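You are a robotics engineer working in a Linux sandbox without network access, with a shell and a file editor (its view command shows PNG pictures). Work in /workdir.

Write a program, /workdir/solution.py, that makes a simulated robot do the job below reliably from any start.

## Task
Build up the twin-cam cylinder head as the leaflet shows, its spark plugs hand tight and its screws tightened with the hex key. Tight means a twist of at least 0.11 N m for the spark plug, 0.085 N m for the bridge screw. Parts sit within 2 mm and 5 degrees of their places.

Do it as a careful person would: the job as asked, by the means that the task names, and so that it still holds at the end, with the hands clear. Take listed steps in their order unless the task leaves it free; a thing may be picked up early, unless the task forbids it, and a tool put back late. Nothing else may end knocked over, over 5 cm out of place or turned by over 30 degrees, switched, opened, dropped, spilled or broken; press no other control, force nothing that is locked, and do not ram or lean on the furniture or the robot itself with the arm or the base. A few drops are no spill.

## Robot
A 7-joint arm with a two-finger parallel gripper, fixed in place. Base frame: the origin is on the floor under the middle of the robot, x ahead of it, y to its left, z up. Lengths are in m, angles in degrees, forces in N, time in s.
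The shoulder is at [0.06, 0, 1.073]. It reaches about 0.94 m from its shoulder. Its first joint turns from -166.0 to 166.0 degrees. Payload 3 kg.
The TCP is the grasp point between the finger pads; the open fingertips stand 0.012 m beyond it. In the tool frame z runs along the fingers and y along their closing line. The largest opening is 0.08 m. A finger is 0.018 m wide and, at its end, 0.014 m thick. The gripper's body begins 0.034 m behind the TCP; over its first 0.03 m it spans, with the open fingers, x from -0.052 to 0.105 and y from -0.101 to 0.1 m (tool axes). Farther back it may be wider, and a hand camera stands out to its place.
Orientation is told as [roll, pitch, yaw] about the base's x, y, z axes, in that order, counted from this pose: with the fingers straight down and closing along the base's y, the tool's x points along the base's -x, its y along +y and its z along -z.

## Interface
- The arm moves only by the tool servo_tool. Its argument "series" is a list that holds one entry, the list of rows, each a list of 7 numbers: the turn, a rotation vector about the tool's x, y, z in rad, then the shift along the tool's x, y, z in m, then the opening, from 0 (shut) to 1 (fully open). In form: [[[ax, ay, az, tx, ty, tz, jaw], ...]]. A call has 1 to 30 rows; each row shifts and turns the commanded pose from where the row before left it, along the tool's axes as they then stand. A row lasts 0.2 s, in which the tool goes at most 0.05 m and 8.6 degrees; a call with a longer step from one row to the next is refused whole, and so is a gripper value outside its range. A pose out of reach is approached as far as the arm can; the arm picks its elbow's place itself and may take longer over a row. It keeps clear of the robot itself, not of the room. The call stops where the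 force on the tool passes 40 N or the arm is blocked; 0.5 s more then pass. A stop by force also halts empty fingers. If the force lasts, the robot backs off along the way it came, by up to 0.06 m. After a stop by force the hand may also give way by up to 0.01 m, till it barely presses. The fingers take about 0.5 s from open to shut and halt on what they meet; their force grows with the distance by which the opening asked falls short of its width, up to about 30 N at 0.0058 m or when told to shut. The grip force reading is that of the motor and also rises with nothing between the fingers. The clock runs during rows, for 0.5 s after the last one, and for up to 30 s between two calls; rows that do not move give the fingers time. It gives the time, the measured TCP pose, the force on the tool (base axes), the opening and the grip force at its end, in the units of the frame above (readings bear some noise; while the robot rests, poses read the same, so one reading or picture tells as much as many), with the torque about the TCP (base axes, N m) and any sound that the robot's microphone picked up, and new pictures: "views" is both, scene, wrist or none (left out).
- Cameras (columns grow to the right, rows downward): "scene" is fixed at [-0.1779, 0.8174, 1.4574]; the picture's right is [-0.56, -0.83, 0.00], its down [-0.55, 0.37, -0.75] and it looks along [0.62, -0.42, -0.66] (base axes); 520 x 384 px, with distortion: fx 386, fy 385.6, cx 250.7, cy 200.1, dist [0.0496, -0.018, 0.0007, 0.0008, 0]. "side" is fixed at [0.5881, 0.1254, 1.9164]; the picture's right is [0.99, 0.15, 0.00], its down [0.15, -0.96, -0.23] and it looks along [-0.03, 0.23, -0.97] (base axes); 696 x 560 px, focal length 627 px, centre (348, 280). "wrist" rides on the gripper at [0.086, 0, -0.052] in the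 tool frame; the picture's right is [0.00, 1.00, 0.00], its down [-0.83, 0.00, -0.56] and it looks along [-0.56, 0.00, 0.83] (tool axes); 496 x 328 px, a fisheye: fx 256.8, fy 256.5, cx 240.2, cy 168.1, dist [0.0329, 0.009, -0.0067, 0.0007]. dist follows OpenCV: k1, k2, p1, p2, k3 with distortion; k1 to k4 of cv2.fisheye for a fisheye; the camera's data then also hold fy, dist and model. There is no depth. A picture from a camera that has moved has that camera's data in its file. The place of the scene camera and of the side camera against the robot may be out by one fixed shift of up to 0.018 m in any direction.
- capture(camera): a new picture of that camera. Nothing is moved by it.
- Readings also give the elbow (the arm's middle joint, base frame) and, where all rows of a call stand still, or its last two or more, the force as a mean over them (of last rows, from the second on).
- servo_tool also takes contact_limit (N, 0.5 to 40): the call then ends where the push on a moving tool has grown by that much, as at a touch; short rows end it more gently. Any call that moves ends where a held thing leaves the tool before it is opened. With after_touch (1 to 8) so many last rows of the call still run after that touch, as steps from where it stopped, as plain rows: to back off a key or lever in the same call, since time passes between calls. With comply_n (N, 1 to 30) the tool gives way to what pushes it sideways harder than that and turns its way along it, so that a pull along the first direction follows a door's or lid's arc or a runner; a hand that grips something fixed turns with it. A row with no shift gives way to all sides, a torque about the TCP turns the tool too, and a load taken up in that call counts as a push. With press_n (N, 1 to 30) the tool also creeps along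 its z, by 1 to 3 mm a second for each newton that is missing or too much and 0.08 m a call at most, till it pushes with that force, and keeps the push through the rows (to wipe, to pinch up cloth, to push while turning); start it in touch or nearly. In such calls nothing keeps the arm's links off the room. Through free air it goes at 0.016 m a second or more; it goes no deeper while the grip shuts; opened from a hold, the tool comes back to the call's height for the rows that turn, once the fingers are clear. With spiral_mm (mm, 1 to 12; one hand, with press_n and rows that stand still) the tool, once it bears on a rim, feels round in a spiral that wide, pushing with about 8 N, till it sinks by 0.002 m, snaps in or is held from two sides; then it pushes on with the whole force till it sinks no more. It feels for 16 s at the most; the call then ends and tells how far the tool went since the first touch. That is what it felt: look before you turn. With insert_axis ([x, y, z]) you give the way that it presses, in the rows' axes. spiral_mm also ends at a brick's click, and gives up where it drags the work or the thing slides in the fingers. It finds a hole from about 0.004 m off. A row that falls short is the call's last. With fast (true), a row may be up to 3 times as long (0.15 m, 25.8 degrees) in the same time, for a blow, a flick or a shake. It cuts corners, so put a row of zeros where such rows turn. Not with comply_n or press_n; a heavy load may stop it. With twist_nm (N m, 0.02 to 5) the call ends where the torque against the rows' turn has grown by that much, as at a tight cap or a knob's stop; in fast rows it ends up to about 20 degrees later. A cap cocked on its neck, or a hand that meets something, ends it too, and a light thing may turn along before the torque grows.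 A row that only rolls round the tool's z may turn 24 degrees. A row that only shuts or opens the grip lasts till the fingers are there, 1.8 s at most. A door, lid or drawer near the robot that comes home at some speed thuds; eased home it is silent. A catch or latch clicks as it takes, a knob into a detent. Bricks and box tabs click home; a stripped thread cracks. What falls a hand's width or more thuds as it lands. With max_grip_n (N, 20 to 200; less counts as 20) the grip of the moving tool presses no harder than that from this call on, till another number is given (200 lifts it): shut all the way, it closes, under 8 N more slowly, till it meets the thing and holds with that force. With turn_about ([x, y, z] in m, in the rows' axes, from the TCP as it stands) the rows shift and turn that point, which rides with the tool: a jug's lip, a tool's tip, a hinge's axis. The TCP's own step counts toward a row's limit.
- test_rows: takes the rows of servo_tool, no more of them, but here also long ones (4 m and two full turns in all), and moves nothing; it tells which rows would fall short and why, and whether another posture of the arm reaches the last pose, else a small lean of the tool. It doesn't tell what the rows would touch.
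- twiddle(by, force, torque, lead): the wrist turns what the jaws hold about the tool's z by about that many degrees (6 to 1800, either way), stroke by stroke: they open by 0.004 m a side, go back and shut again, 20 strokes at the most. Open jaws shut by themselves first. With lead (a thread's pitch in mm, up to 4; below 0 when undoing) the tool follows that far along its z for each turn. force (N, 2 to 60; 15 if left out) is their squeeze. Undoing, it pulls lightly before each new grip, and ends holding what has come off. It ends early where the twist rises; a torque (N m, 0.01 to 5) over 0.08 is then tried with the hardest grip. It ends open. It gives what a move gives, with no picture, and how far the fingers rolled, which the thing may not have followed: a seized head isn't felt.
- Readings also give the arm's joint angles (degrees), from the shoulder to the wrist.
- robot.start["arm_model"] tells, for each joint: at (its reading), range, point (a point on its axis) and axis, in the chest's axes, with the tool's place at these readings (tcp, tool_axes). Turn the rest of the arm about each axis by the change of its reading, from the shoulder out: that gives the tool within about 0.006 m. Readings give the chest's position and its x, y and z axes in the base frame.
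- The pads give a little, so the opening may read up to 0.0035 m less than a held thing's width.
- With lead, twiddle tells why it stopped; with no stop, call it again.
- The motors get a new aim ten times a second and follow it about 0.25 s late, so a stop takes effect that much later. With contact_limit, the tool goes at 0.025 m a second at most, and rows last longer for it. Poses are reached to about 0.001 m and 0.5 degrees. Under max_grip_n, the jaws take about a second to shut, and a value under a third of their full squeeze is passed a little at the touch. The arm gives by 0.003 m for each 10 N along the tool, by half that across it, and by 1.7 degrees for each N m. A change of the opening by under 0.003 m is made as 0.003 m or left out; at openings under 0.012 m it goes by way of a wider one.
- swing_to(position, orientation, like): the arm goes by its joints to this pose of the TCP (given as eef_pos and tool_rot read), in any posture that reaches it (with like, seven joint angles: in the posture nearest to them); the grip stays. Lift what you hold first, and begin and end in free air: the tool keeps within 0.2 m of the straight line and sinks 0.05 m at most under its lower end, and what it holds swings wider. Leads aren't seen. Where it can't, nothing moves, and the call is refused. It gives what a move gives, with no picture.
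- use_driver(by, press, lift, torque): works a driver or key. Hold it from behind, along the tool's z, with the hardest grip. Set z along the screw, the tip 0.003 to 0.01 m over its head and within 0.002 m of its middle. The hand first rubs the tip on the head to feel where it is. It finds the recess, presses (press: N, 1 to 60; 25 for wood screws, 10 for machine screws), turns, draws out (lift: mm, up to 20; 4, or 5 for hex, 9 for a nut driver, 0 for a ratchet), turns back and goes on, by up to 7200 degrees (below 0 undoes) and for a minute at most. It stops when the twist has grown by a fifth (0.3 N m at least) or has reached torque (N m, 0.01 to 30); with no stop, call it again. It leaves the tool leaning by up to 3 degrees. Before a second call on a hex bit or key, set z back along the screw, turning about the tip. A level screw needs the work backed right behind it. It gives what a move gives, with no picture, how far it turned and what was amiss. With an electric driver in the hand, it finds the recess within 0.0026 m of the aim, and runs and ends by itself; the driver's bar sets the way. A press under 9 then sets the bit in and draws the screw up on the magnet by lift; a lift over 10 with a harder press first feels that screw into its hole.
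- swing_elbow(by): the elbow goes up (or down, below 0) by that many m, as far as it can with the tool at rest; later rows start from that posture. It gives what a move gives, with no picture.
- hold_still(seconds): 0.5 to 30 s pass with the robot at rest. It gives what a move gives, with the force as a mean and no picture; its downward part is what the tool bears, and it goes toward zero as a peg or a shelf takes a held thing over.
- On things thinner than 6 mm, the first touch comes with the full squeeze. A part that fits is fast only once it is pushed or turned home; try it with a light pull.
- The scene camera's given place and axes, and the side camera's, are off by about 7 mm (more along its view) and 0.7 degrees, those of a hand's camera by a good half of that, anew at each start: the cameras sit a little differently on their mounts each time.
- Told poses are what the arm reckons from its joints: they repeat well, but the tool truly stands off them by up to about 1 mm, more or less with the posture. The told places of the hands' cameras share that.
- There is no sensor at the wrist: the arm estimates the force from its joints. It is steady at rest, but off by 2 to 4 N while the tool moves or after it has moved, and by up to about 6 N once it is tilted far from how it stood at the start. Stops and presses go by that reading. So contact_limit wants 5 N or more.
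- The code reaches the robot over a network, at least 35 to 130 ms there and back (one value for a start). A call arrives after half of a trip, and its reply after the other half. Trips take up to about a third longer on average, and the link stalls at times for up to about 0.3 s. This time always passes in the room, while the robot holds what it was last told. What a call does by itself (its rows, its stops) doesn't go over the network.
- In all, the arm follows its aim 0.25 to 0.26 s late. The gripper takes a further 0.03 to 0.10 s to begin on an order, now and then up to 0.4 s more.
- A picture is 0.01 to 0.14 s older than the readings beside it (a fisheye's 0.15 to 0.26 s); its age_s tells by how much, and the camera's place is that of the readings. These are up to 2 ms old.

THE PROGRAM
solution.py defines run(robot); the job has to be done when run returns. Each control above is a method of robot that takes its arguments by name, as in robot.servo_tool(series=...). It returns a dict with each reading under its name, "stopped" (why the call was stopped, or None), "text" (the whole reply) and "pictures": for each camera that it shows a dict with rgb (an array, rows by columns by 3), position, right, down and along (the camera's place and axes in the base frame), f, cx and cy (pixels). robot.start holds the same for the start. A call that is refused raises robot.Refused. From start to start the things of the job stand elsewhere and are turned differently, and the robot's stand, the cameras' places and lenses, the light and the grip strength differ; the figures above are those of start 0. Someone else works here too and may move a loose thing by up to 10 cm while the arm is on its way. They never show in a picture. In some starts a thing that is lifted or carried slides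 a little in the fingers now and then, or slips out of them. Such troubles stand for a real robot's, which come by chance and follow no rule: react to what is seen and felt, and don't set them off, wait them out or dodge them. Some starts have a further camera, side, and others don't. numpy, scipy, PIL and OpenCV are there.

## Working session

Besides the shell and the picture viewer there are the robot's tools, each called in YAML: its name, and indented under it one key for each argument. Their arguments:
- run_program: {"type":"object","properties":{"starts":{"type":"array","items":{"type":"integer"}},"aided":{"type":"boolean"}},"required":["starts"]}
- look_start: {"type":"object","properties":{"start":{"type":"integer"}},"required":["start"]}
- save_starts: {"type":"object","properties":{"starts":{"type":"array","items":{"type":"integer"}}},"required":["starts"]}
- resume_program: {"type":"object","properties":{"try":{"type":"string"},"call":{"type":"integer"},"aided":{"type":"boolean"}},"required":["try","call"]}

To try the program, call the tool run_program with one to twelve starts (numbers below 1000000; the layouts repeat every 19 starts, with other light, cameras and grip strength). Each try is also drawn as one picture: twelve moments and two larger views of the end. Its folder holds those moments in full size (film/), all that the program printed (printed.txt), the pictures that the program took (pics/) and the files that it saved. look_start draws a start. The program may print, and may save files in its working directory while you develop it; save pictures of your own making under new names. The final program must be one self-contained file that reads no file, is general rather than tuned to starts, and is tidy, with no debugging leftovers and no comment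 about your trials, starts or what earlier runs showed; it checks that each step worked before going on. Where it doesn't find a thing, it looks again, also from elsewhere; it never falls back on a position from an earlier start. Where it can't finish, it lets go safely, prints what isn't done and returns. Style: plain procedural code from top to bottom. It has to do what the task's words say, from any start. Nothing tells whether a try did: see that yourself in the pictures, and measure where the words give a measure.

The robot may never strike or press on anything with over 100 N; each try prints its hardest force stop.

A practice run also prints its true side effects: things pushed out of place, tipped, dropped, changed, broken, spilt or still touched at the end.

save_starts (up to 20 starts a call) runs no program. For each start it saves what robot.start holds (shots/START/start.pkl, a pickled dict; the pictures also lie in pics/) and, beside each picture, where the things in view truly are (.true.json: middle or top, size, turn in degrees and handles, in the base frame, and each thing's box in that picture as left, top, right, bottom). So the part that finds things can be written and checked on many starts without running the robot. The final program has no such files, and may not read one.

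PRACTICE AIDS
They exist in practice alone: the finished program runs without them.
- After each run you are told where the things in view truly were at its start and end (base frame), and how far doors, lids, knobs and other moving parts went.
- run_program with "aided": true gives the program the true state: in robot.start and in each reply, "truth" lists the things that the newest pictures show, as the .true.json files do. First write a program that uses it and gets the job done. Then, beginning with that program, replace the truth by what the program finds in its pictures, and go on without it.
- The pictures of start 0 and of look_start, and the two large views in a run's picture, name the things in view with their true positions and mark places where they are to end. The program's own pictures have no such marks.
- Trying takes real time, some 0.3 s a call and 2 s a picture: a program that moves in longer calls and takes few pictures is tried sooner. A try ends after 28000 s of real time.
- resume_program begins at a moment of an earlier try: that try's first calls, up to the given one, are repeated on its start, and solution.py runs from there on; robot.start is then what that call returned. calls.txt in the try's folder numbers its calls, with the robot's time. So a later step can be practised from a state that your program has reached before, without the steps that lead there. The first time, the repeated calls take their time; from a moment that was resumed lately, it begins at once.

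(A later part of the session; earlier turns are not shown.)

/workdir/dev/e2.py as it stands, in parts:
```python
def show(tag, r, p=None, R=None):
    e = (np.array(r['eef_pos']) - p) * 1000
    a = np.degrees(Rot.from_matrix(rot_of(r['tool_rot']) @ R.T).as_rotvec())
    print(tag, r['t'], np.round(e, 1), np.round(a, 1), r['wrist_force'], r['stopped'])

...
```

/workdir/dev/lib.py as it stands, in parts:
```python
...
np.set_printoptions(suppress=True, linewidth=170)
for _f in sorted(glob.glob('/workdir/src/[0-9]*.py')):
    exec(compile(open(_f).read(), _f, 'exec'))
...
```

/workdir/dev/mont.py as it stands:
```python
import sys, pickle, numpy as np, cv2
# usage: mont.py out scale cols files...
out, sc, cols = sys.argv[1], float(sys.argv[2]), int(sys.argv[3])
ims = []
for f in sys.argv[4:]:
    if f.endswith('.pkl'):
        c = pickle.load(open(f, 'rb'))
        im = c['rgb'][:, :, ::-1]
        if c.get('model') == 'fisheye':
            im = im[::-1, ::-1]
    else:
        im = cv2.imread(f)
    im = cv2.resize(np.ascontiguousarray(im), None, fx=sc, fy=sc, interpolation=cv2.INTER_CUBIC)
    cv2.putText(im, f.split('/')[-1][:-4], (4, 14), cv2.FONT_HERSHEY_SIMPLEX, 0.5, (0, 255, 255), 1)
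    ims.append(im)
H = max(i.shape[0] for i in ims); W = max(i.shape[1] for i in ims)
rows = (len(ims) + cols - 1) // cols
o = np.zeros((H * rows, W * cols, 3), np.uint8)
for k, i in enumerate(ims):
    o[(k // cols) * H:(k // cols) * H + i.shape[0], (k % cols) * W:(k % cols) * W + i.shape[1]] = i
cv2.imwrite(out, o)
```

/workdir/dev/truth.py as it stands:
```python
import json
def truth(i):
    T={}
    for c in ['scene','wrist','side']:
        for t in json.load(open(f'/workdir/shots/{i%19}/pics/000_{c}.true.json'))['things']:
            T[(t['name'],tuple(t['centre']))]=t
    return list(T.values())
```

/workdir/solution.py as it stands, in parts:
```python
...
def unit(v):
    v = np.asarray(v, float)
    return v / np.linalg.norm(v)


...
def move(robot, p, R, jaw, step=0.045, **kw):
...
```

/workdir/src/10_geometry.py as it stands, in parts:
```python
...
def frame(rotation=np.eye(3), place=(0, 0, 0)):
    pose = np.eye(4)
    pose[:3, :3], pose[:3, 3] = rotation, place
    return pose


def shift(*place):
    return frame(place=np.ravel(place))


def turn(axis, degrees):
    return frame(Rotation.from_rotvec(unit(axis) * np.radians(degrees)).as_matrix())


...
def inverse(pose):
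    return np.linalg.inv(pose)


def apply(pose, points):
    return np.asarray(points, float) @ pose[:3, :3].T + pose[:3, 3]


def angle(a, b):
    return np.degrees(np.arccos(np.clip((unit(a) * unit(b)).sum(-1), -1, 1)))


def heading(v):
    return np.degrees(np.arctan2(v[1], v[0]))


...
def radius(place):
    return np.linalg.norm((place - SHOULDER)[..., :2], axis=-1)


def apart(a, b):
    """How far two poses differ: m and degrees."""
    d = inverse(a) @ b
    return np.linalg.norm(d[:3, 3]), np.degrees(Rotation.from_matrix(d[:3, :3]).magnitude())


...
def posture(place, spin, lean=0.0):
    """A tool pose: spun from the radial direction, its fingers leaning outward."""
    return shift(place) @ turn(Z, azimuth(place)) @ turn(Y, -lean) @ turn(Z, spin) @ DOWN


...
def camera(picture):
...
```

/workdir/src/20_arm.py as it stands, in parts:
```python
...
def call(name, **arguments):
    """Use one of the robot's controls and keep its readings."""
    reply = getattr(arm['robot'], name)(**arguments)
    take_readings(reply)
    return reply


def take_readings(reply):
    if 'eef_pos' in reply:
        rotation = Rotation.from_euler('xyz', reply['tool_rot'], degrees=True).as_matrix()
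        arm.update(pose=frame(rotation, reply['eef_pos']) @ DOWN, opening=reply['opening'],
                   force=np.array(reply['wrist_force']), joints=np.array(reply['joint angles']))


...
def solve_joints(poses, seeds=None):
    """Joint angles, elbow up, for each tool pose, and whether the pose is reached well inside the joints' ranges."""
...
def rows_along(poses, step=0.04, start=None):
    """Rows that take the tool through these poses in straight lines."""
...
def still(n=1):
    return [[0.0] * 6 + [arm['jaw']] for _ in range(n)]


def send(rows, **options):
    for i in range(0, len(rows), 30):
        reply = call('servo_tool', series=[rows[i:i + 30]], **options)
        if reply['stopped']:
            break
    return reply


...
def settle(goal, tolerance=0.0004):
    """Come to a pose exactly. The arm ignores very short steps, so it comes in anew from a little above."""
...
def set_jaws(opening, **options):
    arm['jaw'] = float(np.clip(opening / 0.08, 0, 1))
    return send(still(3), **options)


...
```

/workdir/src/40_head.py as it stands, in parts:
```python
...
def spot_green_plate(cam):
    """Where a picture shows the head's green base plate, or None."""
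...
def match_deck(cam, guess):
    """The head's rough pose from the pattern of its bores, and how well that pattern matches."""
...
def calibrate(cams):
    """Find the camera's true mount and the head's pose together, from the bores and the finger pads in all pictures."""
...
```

View /tmp/a.png

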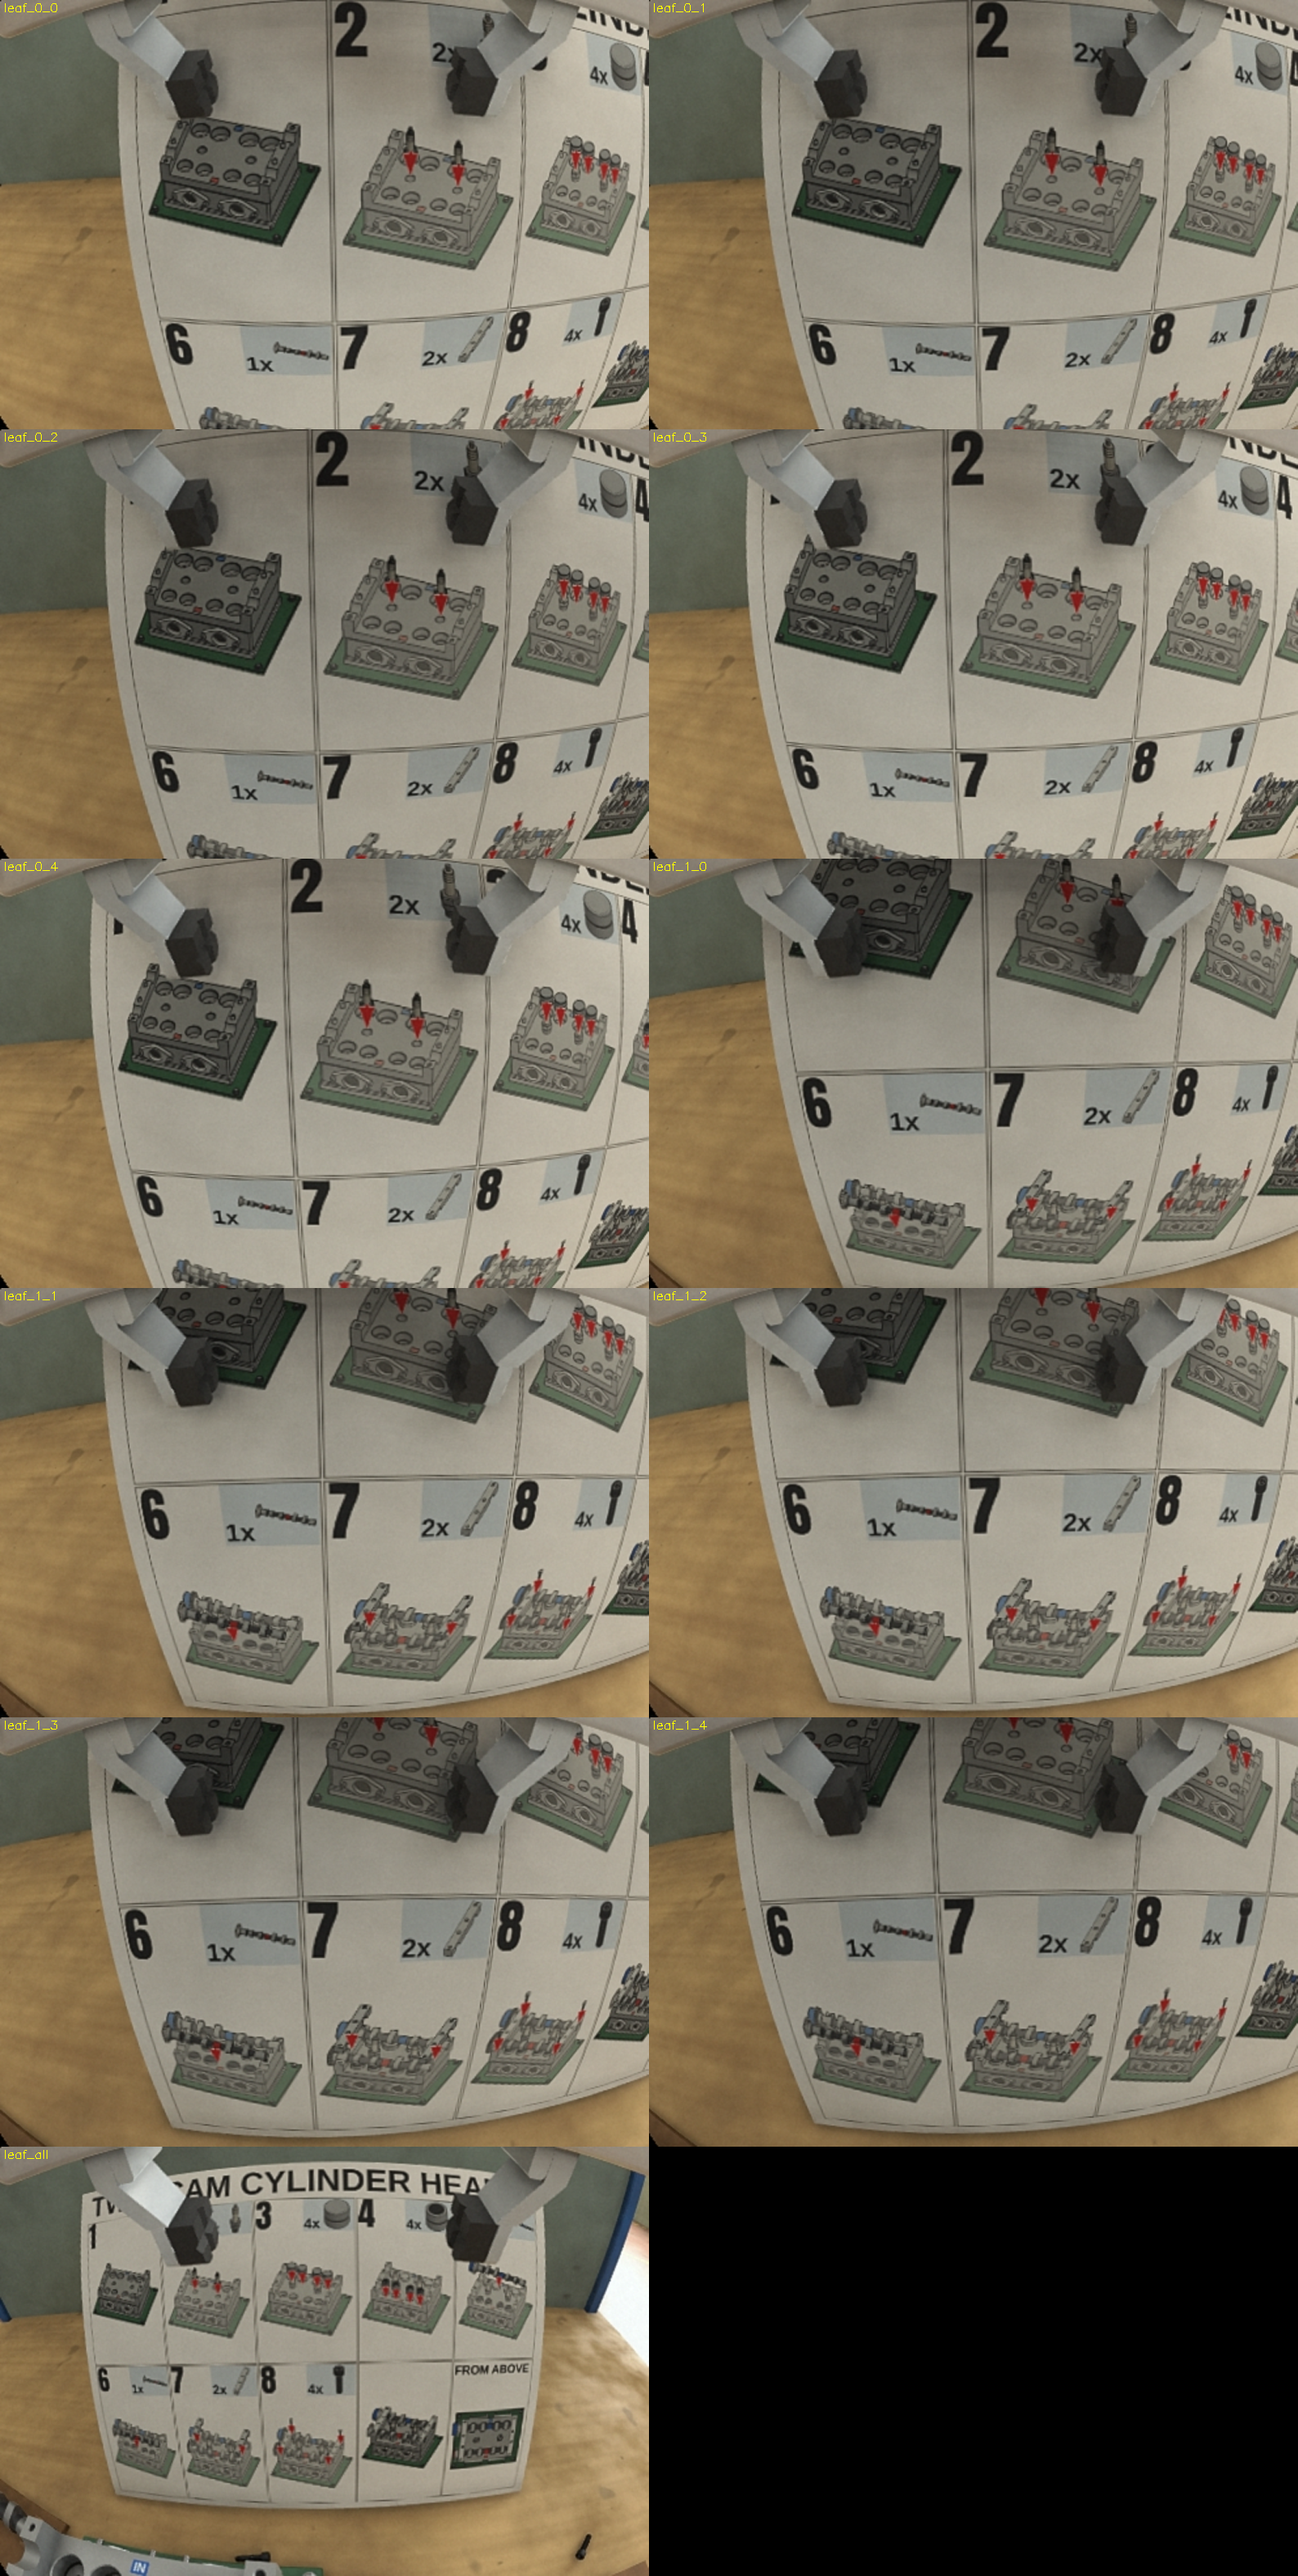

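```bash
cd /workdir; python3 - <<'E'
import sys; sys.path.insert(0,'dev')
from truth import truth
import numpy as np
for s in range(19):
    T=truth(s)
    print(s,' '.join('%s:%.2f'%(t['name'].split()[-1][:2],np.hypot(t['centre'][0]-.06,t['centre'][1])) for t in T if 'tappet' not in t['name']), 'tap max %.2f'%max(np.hypot(t['centre'][0]-.06,t['centre'][1]) for t in T if 'tappet' in t['name']))
for t in truth(0): print(t['name'],t['centre'],t['yaw'],t['tilt'])
E
python3 dev/mont.py /tmp/a.png 1.3 2 runs/005_start0/s_near{1,2}.pkl runs/005_start0/s_far{1,2}.pkl
```

```text
0 ca:0.74 ca:0.82 br:0.78 br:0.87 pl:0.52 pl:0.71 sc:0.87 sc:0.62 tap max 0.76
1 ca:0.74 ca:0.82 br:0.71 br:0.80 pl:0.85 pl:0.50 sc:0.52 sc:0.53 tap max 0.64
2 ca:0.63 ca:0.70 br:0.47 br:0.70 pl:0.87 pl:0.71 sc:0.70 sc:0.68 tap max 0.73
3 ca:0.43 ca:0.74 br:0.68 br:0.70 pl:0.49 pl:0.57 sc:0.39 sc:0.62 tap max 0.75
4 ca:0.54 ca:0.64 br:0.53 br:0.75 pl:0.86 pl:0.48 sc:0.73 sc:0.70 tap max 0.55
5 ca:0.78 ca:0.84 br:0.69 br:0.66 pl:0.80 pl:0.51 sc:0.68 sc:0.54 tap max 0.77
6 ca:0.73 ca:0.78 br:0.57 br:0.50 pl:0.40 pl:0.62 sc:0.48 sc:0.73 tap max 0.78
7 ca:0.62 ca:0.66 br:0.38 br:0.58 pl:0.39 pl:0.49 sc:0.28 sc:0.31 tap max 0.79
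8 ca:0.47 ca:0.86 br:0.66 br:0.82 pl:0.70 pl:0.77 sc:0.77 sc:0.53 tap max 0.77
9 ca:0.61 ca:0.74 br:0.72 br:0.77 pl:0.53 pl:0.59 sc:0.79 sc:0.72 tap max 0.87
10 ca:0.63 ca:0.71 br:0.80 br:0.78 pl:0.65 pl:0.56 sc:0.79 sc:0.70 tap max 0.86
11 ca:0.61 ca:0.68 br:0.73 br:0.80 pl:0.44 pl:0.51 sc:0.47 sc:0.73 tap max 0.75
12 ca:0.63 ca:0.70 br:0.76 br:0.48 pl:0.66 pl:0.45 sc:0.47 sc:0.57 tap max 0.78
13 ca:0.53 ca:0.60 br:0.56 br:0.73 pl:0.34 pl:0.45 sc:0.62 sc:0.38 tap max 0.69
14 ca:0.78 ca:0.83 br:0.39 br:0.64 pl:0.57 pl:0.39 sc:0.70 sc:0.44 tap max 0.85
15 ca:0.60 ca:0.79 br:0.48 br:0.78 pl:0.59 pl:0.68 sc:0.67 sc:0.78 tap max 0.55
16 ca:0.65 ca:0.73 br:0.81 br:0.72 pl:0.84 pl:0.73 sc:0.47 sc:0.52 tap max 0.63
17 ca:0.68 ca:0.74 br:0.60 br:0.52 pl:0.41 pl:0.58 sc:0.75 sc:0.35 tap max 0.85
18 ca:0.66 ca:0.62 br:0.74 br:0.53 pl:0.54 pl:0.74 sc:0.77 sc:0.63 tap max 0.87
large tappet [0.404, 0.539, 0.752] -155.0 0
large tappet [0.351, 0.584, 0.752] -72.0 0
large tappet [0.489, 0.376, 0.752] 19.0 0
large tappet [0.26, 0.649, 0.752] 178.0 0
small tappet [0.361, 0.445, 0.752] -87.0 0
small tappet [0.471, 0.293, 0.752] -98.0 0
small tappet [0.419, 0.474, 0.752] 132.0 0
small tappet [0.214, 0.744, 0.752] -170.0 0
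inlet camshaft [0.407, 0.655, 0.776] -40.0 0
exhaust camshaft [0.462, 0.713, 0.776] -40.0 0
bearing bridge [0.791, 0.272, 0.749] 74.0 0
bearing bridge [0.925, 0.088, 0.749] -130.0 0
spark plug [0.543, 0.181, 0.75] 136.0 90
spark plug [0.739, 0.202, 0.75] -145.0 90
bridge screw [0.803, 0.447, 0.744] 114.0 84
bridge screw [0.672, 0.107, 0.744] 27.0 84
```

View /tmp/a.png

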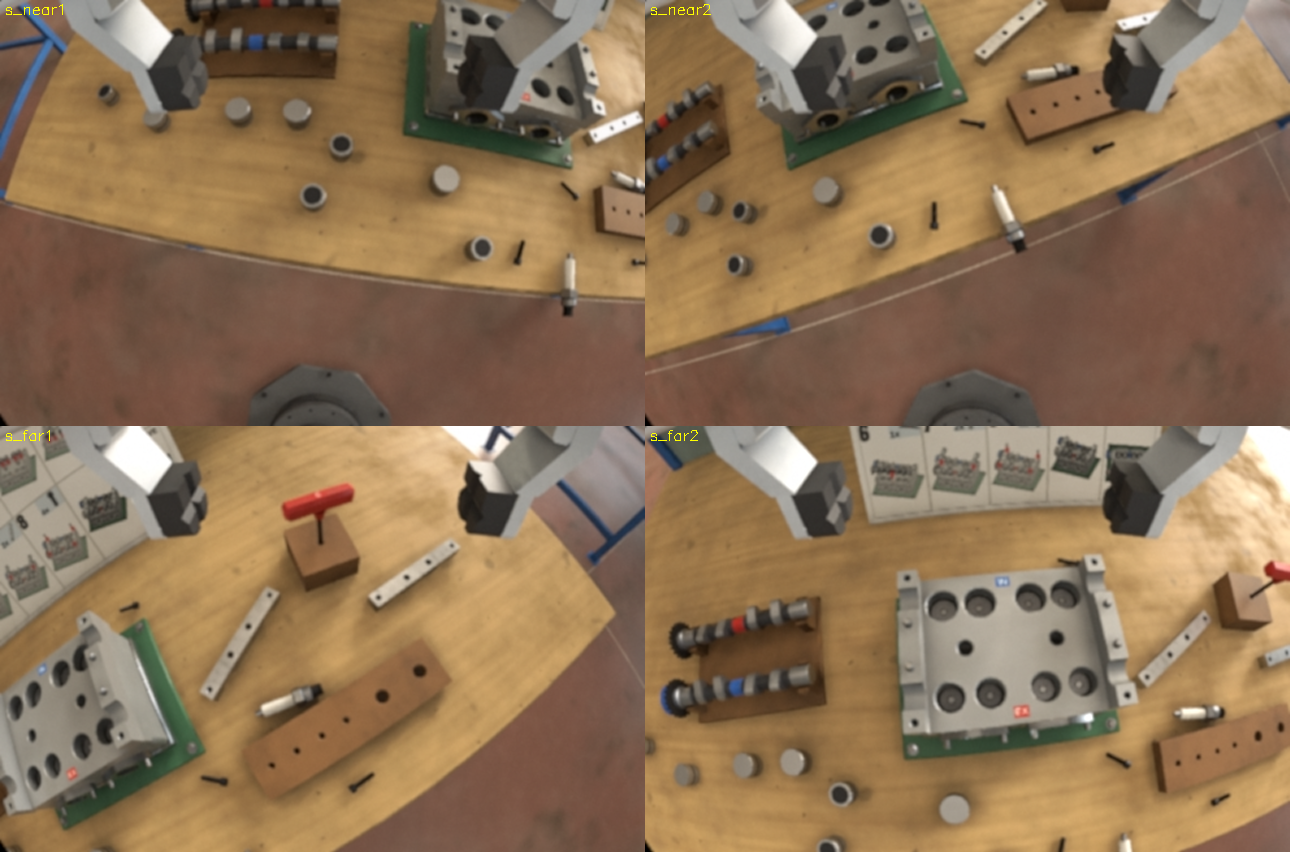

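```bash
cd /workdir; python3 - <<'E'
import pickle, numpy as np
for s in range(19):
    st=pickle.load(open(f'shots/{s}/start.pkl','rb'))
    print(s, st['chest position'], st['eef_pos'], st['tool_rot'], st['arm_model']['point'][1], list(st['pictures']))
print({k:v for k,v in st.items() if k not in ('pictures','text')})
E
cat dev/e3.py
```

```text
0 [0.0, 0.0001, 1.073] [0.4608, 0.0255, 1.1122] [0.0, 0.0, 0.0] [0.06, 0.0, 0.0] ['scene', 'wrist', 'side']
1 [0.0, 0.0001, 1.073] [0.4517, 0.1042, 1.042] [0.0, 0.0, 0.0] [0.06, 0.0, 0.0] ['scene', 'wrist', 'side']
2 [0.0, 0.0, 1.073] [0.4153, 0.2504, 1.0649] [0.0, 0.0, 0.0] [0.06, 0.0, 0.0] ['scene', 'wrist', 'side']
3 [-0.0, -0.0, 1.0729] [0.3561, -0.1689, 1.0449] [0.1, 0.0, 0.0] [0.06, 0.0, 0.0] ['scene', 'wrist', 'side']
4 [0.0, 0.0001, 1.073] [0.1847, 0.4621, 1.0401] [0.0, 0.0, 0.0] [0.06, 0.0, 0.0] ['scene', 'wrist', 'side']
5 [-0.0001, -0.0001, 1.073] [0.3577, 0.4301, 1.0442] [0.0, 0.3, -0.2] [0.06, 0.0, 0.0] ['scene', 'wrist', 'side']
6 [0.0, -0.0, 1.073] [0.1673, 0.3499, 1.0642] [0.0, 0.0, 0.0] [0.06, 0.0, 0.0] ['scene', 'wrist', 'side']
7 [0.0, -0.0001, 1.0729] [0.3908, 0.2147, 1.0384] [0.1, 0.0, -0.2] [0.06, 0.0, 0.0] ['scene', 'wrist', 'side']
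8 [-0.0001, -0.0001, 1.0731] [0.14, 0.3538, 1.0846] [0.0, 0.0, 0.0] [0.06, 0.0, 0.0] ['scene', 'wrist', 'side']
9 [-0.0001, -0.0, 1.073] [0.368, 0.2295, 1.1242] [0.0, 0.0, 0.0] [0.06, 0.0, 0.0] ['scene', 'wrist', 'side']
10 [-0.0, 0.0001, 1.0731] [0.3583, -0.2148, 1.0345] [0.0, 0.0, 0.0] [0.06, 0.0, 0.0] ['scene', 'wrist', 'side']
11 [-0.0, -0.0, 1.0732] [0.5561, 0.0449, 1.1005] [0.0, 0.0, -0.1] [0.06, 0.0, 0.0] ['scene', 'wrist', 'side']
12 [-0.0, -0.0001, 1.0729] [0.2328, 0.373, 1.0651] [0.0, 0.0, 0.0] [0.06, 0.0, 0.0] ['scene', 'wrist', 'side']
13 [0.0, -0.0, 1.073] [0.4021, 0.0833, 1.0966] [0.0, 0.0, -0.1] [0.06, 0.0, 0.0] ['scene', 'wrist', 'side']
14 [-0.0, 0.0, 1.0731] [0.3916, 0.3462, 1.0567] [0.0, 0.0, 0.0] [0.06, 0.0, 0.0] ['scene', 'wrist', 'side']
15 [0.0002, 0.0001, 1.073] [0.4029, -0.2029, 1.0344] [0.0, 0.0, 0.0] [0.06, 0.0, 0.0] ['scene', 'wrist', 'side']
16 [0.0001, -0.0001, 1.0728] [0.4817, -0.0555, 1.036] [0.0, 0.0, 0.1] [0.06, 0.0, 0.0] ['scene', 'wrist', 'side']
17 [0.0, -0.0001, 1.0731] [-0.0828, 0.3874, 1.102] [0.1, 0.0, 0.1] [0.06, 0.0, 0.0] ['scene', 'wrist', 'side']
18 [0.0001, 0.0001, 1.073] [0.4395, 0.0053, 1.027] [0.0, 0.0, 0.0] [0.06, 0.0, 0.0] ['scene', 'wrist', 'side']
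{'stopped': None, 't': 0.0, 'eef_pos': [0.4395, 0.0053, 1.027], 'tool_rot': [0.0, 0.0, 0.0], 'wrist_force': [0.0, 0.0, 0.0], 'torque': [0.0, 0.0, 0.0], 'opening': 0.08, 'gripper_force': 0.1, 'joint angles': [0.6, -26.6, 0.3, 152.5, 0.1, 54.1, 0.7], 'elbow': [-0.0081, -0.0, 1.393], 'chest position': [0.0001, 0.0001, 1.073], 'chest axes': [[1.0, 0.0, 0.0], [0.0, 1.0, 0.0], [0.0, 0.0, 1.0]], 'arm_model': {'at': [0.57, -26.58, 0.26, 152.5, 0.12, 54.1, 0.71], 'range': [[-164.0, 164.0], [-99.0, 99.0], [-164.0, 164.0], [6.0, 174.0], [-164.0, 164.0], [-33.0, 179.0], [-209.0, 119.0]], 'point': [[0.06, 0.0, 0.0], [0.06, 0.0, 0.0], [-0.0814, -0.0014, 0.2826], [-0.0076, -0.0003, 0.3195], [0.3517, 0.0044, 0.161], [0.3517, 0.0044, 0.161], [0.4397, 0.0055, 0.054]], 'axis': [[0.0, 0.0, 1.0], [-0.01, 1.0, 0.0], [-0.4474, -0.0045, 0.8943], [-0.014, 0.9999, -0.002], [0.8097, 0.0102, -0.5867], [-0.0128, 0.9999, -0.0003], [-0.0004, -0.0003, -1.0]], 'slides': [False, False, False, False, False, False, False], 'tcp': [0.4396, 0.0055, -0.046], 'tool_axes': [[-1.0, -0.0004, 0.0004], [-0.0004, 1.0, -0.0003], [-0.0004, -0.0003, -1.0]]}}

def rz(a):
    return Rot.from_euler('z', a, degrees=True).as_matrix()

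def az_of(p):
    return np.degrees(np.arctan2(p[1], p[0] - 0.06))

def go(robot, p, R, jaw=1.0):
    rows = rows_to(S['p'], S['R'], np.array(p, float), R, jaw)
    rows += [[0, 0, 0, 0, 0, 0, jaw]] * 4
    for i in range(0, len(rows), 30):
        r = note(robot.servo_tool(series=[rows[i:i + 30]]))
    e = np.linalg.norm(S['p'] - p)
    if e > 0.004: print('short', round(e, 3), np.round(p, 3))
    return r

def pose(az, spin, pitch=0):
    return rz(az) @ Rot.from_euler('y', pitch, degrees=True).as_matrix() @ rz(spin) @ R0

def view(robot, name, target, dist, R):
    p = np.array(target) - R @ (CAM_T + dist * CAM_A)
    go(robot, p, R)
    c = snap(robot, name)
    c['joints'] = S['r']['joint angles']
    pickle.dump(c, open(name + '.pkl', 'wb'))

def run(robot):
    note(robot.start)
    c = robot.start['pictures']['scene']; im = c['rgb'].astype(float)
    r, g, b = im[..., 0], im[..., 1], im[..., 2]
    m = (g > 1.25 * r) & (g > 1.1 * b) & (g > 25)
    P = on_plane(c, np.argwhere(m)[:, ::-1], 0.745)[:, :2]
    med = np.median(P, 0); P = P[np.linalg.norm(P - med, axis=1) < 0.25]
    h = np.array([*cv2.minEnclosingCircle(P.astype(np.float32))[0], 0.82])
    az = az_of(h)
    print(h, az)
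    go(robot, [*S['p'][:2], 1.1], S['R'])
    view(robot, 'h_over', h, 0.32, pose(az, 0, 10))
    p0 = h + [0, 0, 0.10]
    for k, sp in enumerate([-100, -30, 45, 120, 195]):
        go(robot, p0, pose(az, sp)); snap(robot, f'h_spin{k}')
    go(robot, p0, pose(az, 90))
    view(robot, 'h_t0', h, 0.2, pose(az, 0, 25))
    view(robot, 'h_t1', h, 0.2, pose(az, 0, -25))
    view(robot, 'h_t2', h + rz(az) @ [0, 0.08, 0], 0.22, pose(az, 0, 0))
    view(robot, 'h_t3', h + rz(az) @ [0, -0.08, 0], 0.22, pose(az, 0, 0))
    go(robot, h + [0, 0, 0.2], pose(az, 0))
    for k, (rr, da) in enumerate([(0.5, 45), (0.5, 15), (0.5, -15), (0.5, -45)]):
        p = np.array([0.06, 0, 1.02]) + rz(az + da) @ [rr, 0, 0]
        go(robot, p, pose(az + da, 0, 20)); snap(robot, f's_near{k}')
    for k, (rr, da) in enumerate([(0.74, -45), (0.74, -22), (0.7, 0), (0.74, 22), (0.74, 45)]):
        p = np.array([0.06, 0, 1.04]) + rz(az + da) @ [rr, 0, 0]
        go(robot, p, pose(az + da, 0, 15)); snap(robot, f's_far{k}')
```

```bash
cd /workdir; cat > src/45_find_head.py <<'E'
def viewpoint(target, distance, spin=0.0, lean=0.0):
    """The tool pose at which the hand's camera looks at a point from this distance."""
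    pose = posture(target, spin, lean)
    return shift(-pose[:3, :3] @ apply(room['mount'], distance * Z)) @ pose


def travel(goal):
    """Go up, over everything on the bench, and down to a pose."""
    level = max(room['bench'] + 0.21, min(arm['pose'][2, 3], goal[2, 3]))
    move(*arc(arm['pose'], goal, level), goal)


def start_up(robot):
    start = robot.start
    arm.update(robot=robot, model=start['arm_model'], chest=np.array(start['chest position']), jaw=1.0)
    take_readings(start)
    room['bench'] = 0.74
    room['told mount'] = room['mount'] = inverse(arm['pose']) @ camera(start['pictures']['wrist'])['pose']


def find_head():
    guess = spot_green_plate(camera(arm['robot'].start['pictures']['scene']))
    travel(viewpoint(guess, 0.32, 0, -10))
    cams = [look()]
    score, room['head'] = match_deck(cams[0], guess)
    middle = room['head'][:3, 3]
    for spin in (-100, -30, 45, 120, 195):
        travel(posture(middle + 0.1 * Z, spin)) if spin == -100 else move(posture(middle + 0.1 * Z, spin))
        cams.append(look())
    move(posture(middle + 0.1 * Z, 90))
    for lean in (-25, 25):
        move(viewpoint(middle, 0.2, 0, lean))
        cams.append(look())
    return calibrate(cams)


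E
cat > dev/debug.py <<'E'
# ---- dev only
import pickle, base64, zlib, time
np.set_printoptions(suppress=True, linewidth=170)
_n = [0]
def save(name, obj):
    pickle.dump(obj, open(name + '.pkl', 'wb'))
_look = look
def look(tag=''):
    cam = _look()
    _n[0] += 1
    save('c%03d%s' % (_n[0], tag), dict(cam, rgb=cam['rgb'].astype(np.uint8), clear=None, joints=arm['joints']))
    return cam
def mm(v):
    return np.round(np.array(v) * 1000, 1)
def say(tag, r=None):
    h = inverse(room['head']) @ arm['pose'] if 'head' in room else arm['pose']
    print(tag, 'head', mm(h[:3, 3]), 'F', arm['force'], 'open', round(arm['opening'] * 1000, 1), (r['stopped'] if r else ''), ('t=%.0f' % r['t'] if r else ''))
def unpack(s):
    return pickle.loads(zlib.decompress(base64.b64decode(s)))
E
cat > dev/mk.py <<'E'
import sys, glob, pickle, base64, zlib, re
src = ''.join(open(f).read() for f in sorted(glob.glob('/workdir/src/[0-9]*.py')))
if len(sys.argv) > 1:
    src += '\n' + open('/workdir/dev/debug.py').read()
    for f in sys.argv[1:]:
        e = open(f).read()
        e = re.sub(r'LOAD\((.*?)\)', lambda m: 'unpack(%r)' % base64.b64encode(zlib.compress(open(m.group(1).strip('\'"'), 'rb').read())).decode(), e)
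        src += '\n' + e
compile(src, 'solution.py', 'exec')
open('/workdir/solution.py', 'w').write(src.rstrip('\n') + '\n')
print(src.count('\n'), 'lines')
E
cat > dev/e5.py <<'E'
def tool_pose(place, zdir, xdir):
    z = unit(zdir); x = unit(xdir - (xdir @ z) * z)
    return frame(np.array([x, np.cross(z, x), z]).T, place)

def run(robot):
    start_up(robot)
    print(find_head(), mm(room['head'][:3, 3]), heading(room['head'][:3, 0]), mm(room['mount'][:3, 3]))
    save('room', dict(room))
    H = room['head']
    p = posture(apply(H, (0, 0, 0.03)), 0)
    move(p); set_jaws(0.0); send(still(3))
    for lim in (6, 12):
        r = send(rows_along([shift(0, 0, -0.025) @ p], 0.001), contact_limit=lim); say('deck touch', r)
        r = call('hold_still', seconds=1); say(' rest', r)
        move(p)
    q = np.array([0.60, 0.24, 0.77])
    travel(posture(q, 0))
    r = send(rows_along([shift(0, 0, -0.025) @ arm['pose']], 0.001), contact_limit=6); print('bench', arm['pose'][:3, 3], r['text'])
    move(posture(q, 0))
    set_jaws(0.03)
    # plug
    d = turn(Z, 136 + 90)[:3, 0]
    centre = np.array([0.543, 0.181, 0.75])
    tip = centre + 0.038 * d
    plug = tool_pose(tip, -d, Z)        # z from tip to terminal
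    zt = unit(d - Z); xt = unit(d + Z)
    grasp = tool_pose(tip - 0.052 * d + 0.0062 * Z, zt, xt)
    j, ok = solve_joints([grasp]); print('ik', j, ok)
    travel(shift(0, 0, 0.05) @ grasp)
    print(arm['joints'])
    look('pre')
    move(shift(0, 0, 0.01) @ grasp); settle(grasp); say('at grasp'); print(apart(arm['pose'], grasp))
    look('at')
    r = set_jaws(0, max_grip_n=60); send(still(4)); say('shut', r); print(r['text'])
    hold = inverse(arm['pose']) @ plug
    save('hold', hold)
    look('shut')
    move(shift(0, 0, 0.05) @ grasp)
    look('lifted')
    hole = H @ shift(PLUG_X, 0, 0)
    best = []
    for a in range(0, 360, 15):
        g = hole @ turn(Z, a) @ inverse(hold)
        best.append((angle(g[:3, 0] * [1, 1, 0], -H[:3, 1]), a))
    a = min(best)[1]
    seat = hole @ turn(Z, a) @ inverse(hold)
    print('ik', solve_joints([seat]))
    travel(shift(0, 0, 0.03) @ seat)
    settle(shift(0, 0, 0.004) @ seat); say('over')
    look('over')
    save('seat', seat)
E
python3 dev/mk.py dev/e5.py
```

```text
614 lines
```

run_program:
  starts: [0]

```text
start 0: the program crashed; ended at 30 s after 14 calls; force stops 0; side effects: none; picture: runs/007_start0/film.png
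truly, at the start (base frame, m): large tappet middle [0.404, 0.539, 0.752], turned -155.0 degrees; large tappet middle [0.351, 0.584, 0.752], turned -72.0 degrees; large tappet middle [0.489, 0.376, 0.752], turned 19.0 degrees; large tappet middle [0.26, 0.649, 0.752], turned 178.0 degrees; small tappet middle [0.361, 0.445, 0.752], turned -87.0 degrees; small tappet middle [0.471, 0.293, 0.752], turned -98.0 degrees; small tappet middle [0.419, 0.474, 0.752], turned 132.0 degrees; small tappet middle [0.214, 0.744, 0.752], turned -170.0 degrees; inlet camshaft middle [0.407, 0.655, 0.776], turned -40.0 degrees; exhaust camshaft middle [0.462, 0.713, 0.776], turned -40.0 degrees; bearing bridge middle [0.791, 0.272, 0.749], turned 74.0 degrees; bearing bridge middle [0.925, 0.088, 0.749], turned -130.0 degrees; spark plug middle [0.543, 0.181, 0.75], turned 136.0 degrees; spark plug middle [0.739, 0.202, 0.75], turned -145.0 degrees; bridge screw middle [0.803, 0.447, 0.744], turned 114.0 degrees; bridge screw middle [0.672, 0.107, 0.744], turned 27.0 degrees
truly, at the end (base frame, m): large tappet middle [0.404, 0.539, 0.752], turned -155.0 degrees; large tappet middle [0.351, 0.584, 0.752], turned -72.0 degrees; large tappet middle [0.489, 0.376, 0.752], turned 19.0 degrees; large tappet middle [0.26, 0.649, 0.752], turned 178.0 degrees; small tappet middle [0.361, 0.445, 0.752], turned -87.0 degrees; small tappet middle [0.471, 0.293, 0.752], turned -98.0 degrees; small tappet middle [0.419, 0.474, 0.752], turned 132.0 degrees; small tappet middle [0.214, 0.744, 0.752], turned -170.0 degrees; inlet camshaft middle [0.407, 0.655, 0.776], turned -40.0 degrees; exhaust camshaft middle [0.462, 0.713, 0.776], turned -40.0 degrees; bearing bridge middle [0.791,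 0.272, 0.749], turned 74.0 degrees; bearing bridge middle [0.925, 0.088, 0.749], turned -130.0 degrees; spark plug middle [0.543, 0.181, 0.75], turned 136.0 degrees; spark plug middle [0.739, 0.202, 0.75], turned -145.0 degrees; bridge screw middle [0.803, 0.447, 0.744], turned 114.0 degrees; bridge screw middle [0.672, 0.107, 0.744], turned 27.0 degrees
Traceback (most recent call last):
  File "solution.py", line 570, in run
    print(find_head(), mm(room['head'][:3, 3]), heading(room['head'][:3, 0]), mm(room['mount'][:3, 3]))
          ~~~~~~~~~^^
  File "solution.py", line 538, in find_head
    move(viewpoint(middle, 0.2, 0, lean))
    ~~~~^^^^^^^^^^^^^^^^^^^^^^^^^^^^^^^^^
  File "solution.py", line 244, in move
    raise Trouble('the arm did not get there: %s' % reply['stopped'])
<run_path>.Trouble: the arm did not get there: None
```

```bash
cd /workdir; cut -c1-250 runs/007_start0/calls.txt; cd dev; cat > t2.py <<'E'
from lib import *
st=pickle.load(open('../shots/0/start.pkl','rb'))
class R: start=st
start_up(R)
mid=np.array([0.6445,0.431,0.822])
for lean in (-25,25):
    p=viewpoint(mid,0.2,0,lean); print(p[:3,3],radius(p[:3,3]),solve_joints([p]))
E
python3 t2.py
```

```text
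1 3.6 s servo_tool
2 4.6 s servo_tool
3 9.5 s servo_tool
4 10.4 s servo_tool
5 12.8 s servo_tool
6 13.8 s servo_tool
7 16.4 s servo_tool
8 17.4 s servo_tool
9 19.9 s servo_tool
10 20.9 s servo_tool
11 23.5 s servo_tool
12 24.4 s servo_tool
13 27.8 s servo_tool
14 30.2 s servo_tool
[0.66423465 0.44522535 0.93639713] 0.7505498823083437 (array([[ 36.3656008 ,  67.3262925 ,   0.06005436,  29.        ,  -0.06427639, 102.37869561,  -0.01441533]]), array([False]))
[0.58670944 0.38805962 0.91416775] 0.6542271022793824 (array([[ 36.36940601,  22.92527072,   0.01403732, 122.06578414,   0.0583112 ,  10.00529909,  -0.08669096]]), array([ True]))
```

```bash
cd /workdir; python3 - <<'E'
s=open('src/45_find_head.py').read()
s=s.replace("""    for lean in (-25, 25):
        move(viewpoint(middle, 0.2, 0, lean))
        cams.append(look())
""","""    for leans in ((25, 15), (-25, -15, -5)):
        views = [viewpoint(middle, 0.2, 0, lean) for lean in leans]
        move(views[solve_joints(views)[1].argmax()])
        cams.append(look())
""")
open('src/45_find_head.py','w').write(s)
E
python3 dev/mk.py dev/e5.py
```

```text
615 lines
```

run_program:
  starts: [0]

```text
start 0: the program ran to its end; ended at 96 s after 48 calls; force stops 0; side effects: ch plug1 is still touched; picture: runs/008_start0/film.png
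truly, at the start (base frame, m): large tappet middle [0.404, 0.539, 0.752], turned -155.0 degrees; large tappet middle [0.351, 0.584, 0.752], turned -72.0 degrees; large tappet middle [0.489, 0.376, 0.752], turned 19.0 degrees; large tappet middle [0.26, 0.649, 0.752], turned 178.0 degrees; small tappet middle [0.361, 0.445, 0.752], turned -87.0 degrees; small tappet middle [0.471, 0.293, 0.752], turned -98.0 degrees; small tappet middle [0.419, 0.474, 0.752], turned 132.0 degrees; small tappet middle [0.214, 0.744, 0.752], turned -170.0 degrees; inlet camshaft middle [0.407, 0.655, 0.776], turned -40.0 degrees; exhaust camshaft middle [0.462, 0.713, 0.776], turned -40.0 degrees; bearing bridge middle [0.791, 0.272, 0.749], turned 74.0 degrees; bearing bridge middle [0.925, 0.088, 0.749], turned -130.0 degrees; spark plug middle [0.543, 0.181, 0.75], turned 136.0 degrees; spark plug middle [0.739, 0.202, 0.75], turned -145.0 degrees; bridge screw middle [0.803, 0.447, 0.744], turned 114.0 degrees; bridge screw middle [0.672, 0.107, 0.744], turned 27.0 degrees
truly, at the end (base frame, m): large tappet middle [0.404, 0.539, 0.752], turned -155.0 degrees; large tappet middle [0.351, 0.584, 0.752], turned -72.0 degrees; large tappet middle [0.489, 0.376, 0.752], turned 19.0 degrees; large tappet middle [0.26, 0.649, 0.752], turned 178.0 degrees; small tappet middle [0.361, 0.445, 0.752], turned -87.0 degrees; small tappet middle [0.471, 0.293, 0.752], turned -98.0 degrees; small tappet middle [0.419, 0.474, 0.752], turned 132.0 degrees; small tappet middle [0.214, 0.744, 0.752], turned -170.0 degrees; inlet camshaft middle [0.407, 0.655, 0.776], turned -40.0 degrees; exhaust camshaft middle [0.462, 0.713, 0.776], turned -40.0 degrees; bearing bridge middle [0.791,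 0.272, 0.749], turned 74.0 degrees; bearing bridge middle [0.925, 0.088, 0.749], turned -130.0 degrees; spark plug middle [0.674, 0.402, 0.864], turned 135.0 degrees; spark plug middle [0.739, 0.202, 0.75], turned -145.0 degrees; bridge screw middle [0.803, 0.447, 0.744], turned 114.0 degrees; bridge screw middle [0.672, 0.107, 0.744], turned 27.0 degrees
True [644.6 431.2 821.8] -45.039559669689154 [ 81.8   0.2 -47.6]
deck touch head [-0.2  0.5 12.7] F [ 0.8 -0.6  1.5] open 0.0 stopped in row 22: the force on the tool changed by as much as was asked; the commanded pose now lies on the row's line, as far along as the tool got t=47
 rest head [-0.2  0.6 12.7] F [ 1.6 -0.7  1. ] open 0.0 None t=49
deck touch head [-0.2  0.1 12.6] F [-0.2 -0.8  1.1] open 0.0 stopped in row 24: the force on the tool changed by as much as was asked; the commanded pose now lies on the row's line, as far along as the tool got t=55
 rest head [-0.2  0.2 12.6] F [ 0.3 -0.6  0.4] open 0.0 None t=57
bench [0.5989 0.2408 0.7523] t: 65.7
eef_pos: [0.5989, 0.2408, 0.7523]
tool_rot: [0.2, -0.1, 24.1]
wrist_force: [0.5, 0.0, 2.6]
torque: [0.19, -0.05, 0.08]
opening: 0.0
gripper_force: 23.2
joint angles: [17.1, 38.7, 6.4, 115.7, -8.7, 26.0, 5.9]
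elbow: [0.307, 0.086, 1.2682]
joints allow a turn about the tool's z of: [150.0, -250.0]
chest position: [0.0, 0.0001, 1.073]
chest axes: [[1.0, 0.0, 0.0], [0.0, 1.0, 0.0], [0.0, 0.0, 1.0]]
stopped in row 21: the force on the tool changed by as much as was asked; the commanded pose now lies on the row's line, as far along as the tool got
ik [[ 26.44118435  50.3323223   -0.22540917  90.91973368 -13.79867245  82.21565609 -12.43151232]] [ True]
[ 19.7  44.9   8.1  92.8 -18.8  87.3 -10. ]
at grasp head [ 105.4 -234.6  -65.3] F [ 1.6 -1.3  1.6] open 29.9  
(np.float64(0.0005511548069453532), np.float64(0.2970851115980972))
shut head [ 105.4 -234.6  -65.3] F [ 1.7 -1.2  1.6] open 11.0 None t=82
t: 81.6
eef_pos: [0.5531, 0.1908, 0.7565]
tool_rot: [0.2, 44.9, 45.9]
wrist_force: [1.8, -1.4, 1.8]
mean force: [1.65, -1.36, 1.62]
torque: [0.25, -0.05, -0.02]
opening: 0.011
gripper_force: 30.0
joint angles: [19.8, 50.7, 7.5, 90.6, -19.0, 83.5, -9.0]
elbow: [0.3349, 0.1109, 1.21]
joints allow a turn about the tool's z of: [170.0, -220.0]
chest position: [0.0, 0.0001, 1.073]
chest axes: [[1.0, 0.0, 0.0], [0.0, 1.0, 0.0], [0.0, 0.0, 1.0]]
ik (array([[ 12.20112617,  42.74507735,  19.44636219, 111.18662577, -13.64665205, -14.93005437,  -8.80494277]]), array([ True]))
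over head [42.2 -6.7 56. ] F [-0.1  1.7  2.2] open 11.0
```

```bash
cd /workdir; cat > dev/show.py <<'E'
import sys, pickle, numpy as np, cv2
# usage: show.py scale cols [crop x0,y0,x1,y1 | -] files...
sc, cols, crop = float(sys.argv[1]), int(sys.argv[2]), sys.argv[3]
ims = []
for f in sys.argv[4:]:
    if f.endswith('.pkl'):
        c = pickle.load(open(f, 'rb')); im = c['rgb'].astype(np.uint8)[::-1, ::-1, ::-1]
    else:
        im = cv2.imread(f)
    if crop != '-':
        x0, y0, x1, y1 = map(int, crop.split(',')); im = im[y0:y1, x0:x1]
    im = cv2.resize(np.ascontiguousarray(im), None, fx=sc, fy=sc, interpolation=cv2.INTER_CUBIC)
    cv2.putText(im, f.split('/')[-1][:-4], (4, 14), cv2.FONT_HERSHEY_SIMPLEX, 0.5, (0, 255, 255), 1)
    ims.append(im)
H = max(i.shape[0] for i in ims); W = max(i.shape[1] for i in ims)
rows = (len(ims) + cols - 1) // cols
o = np.zeros((H * rows, W * cols, 3), np.uint8)
for k, i in enumerate(ims):
    o[(k // cols) * H:(k // cols) * H + i.shape[0], (k % cols) * W:(k % cols) * W + i.shape[1]] = i
cv2.imwrite('/tmp/a.png', o); print(o.shape)
E
python3 dev/show.py 1.1 3 - runs/008_start0/c*{pre,at,shut,lifted,over}.pkl; ls runs/008_start0/film; tail -3 runs/008_start0/calls.txt
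```

```text
(722, 1638, 3)
00_0s.png
01_6s.png
02_18s.png
03_25s.png
04_32s.png
05_47s.png
06_55s.png
07_67s.png
08_72s.png
09_78s.png
10_91s.png
11_96s.png
46 93.3 s servo_tool
47 94.7 s servo_tool
48 95.7 s servo_tool
```

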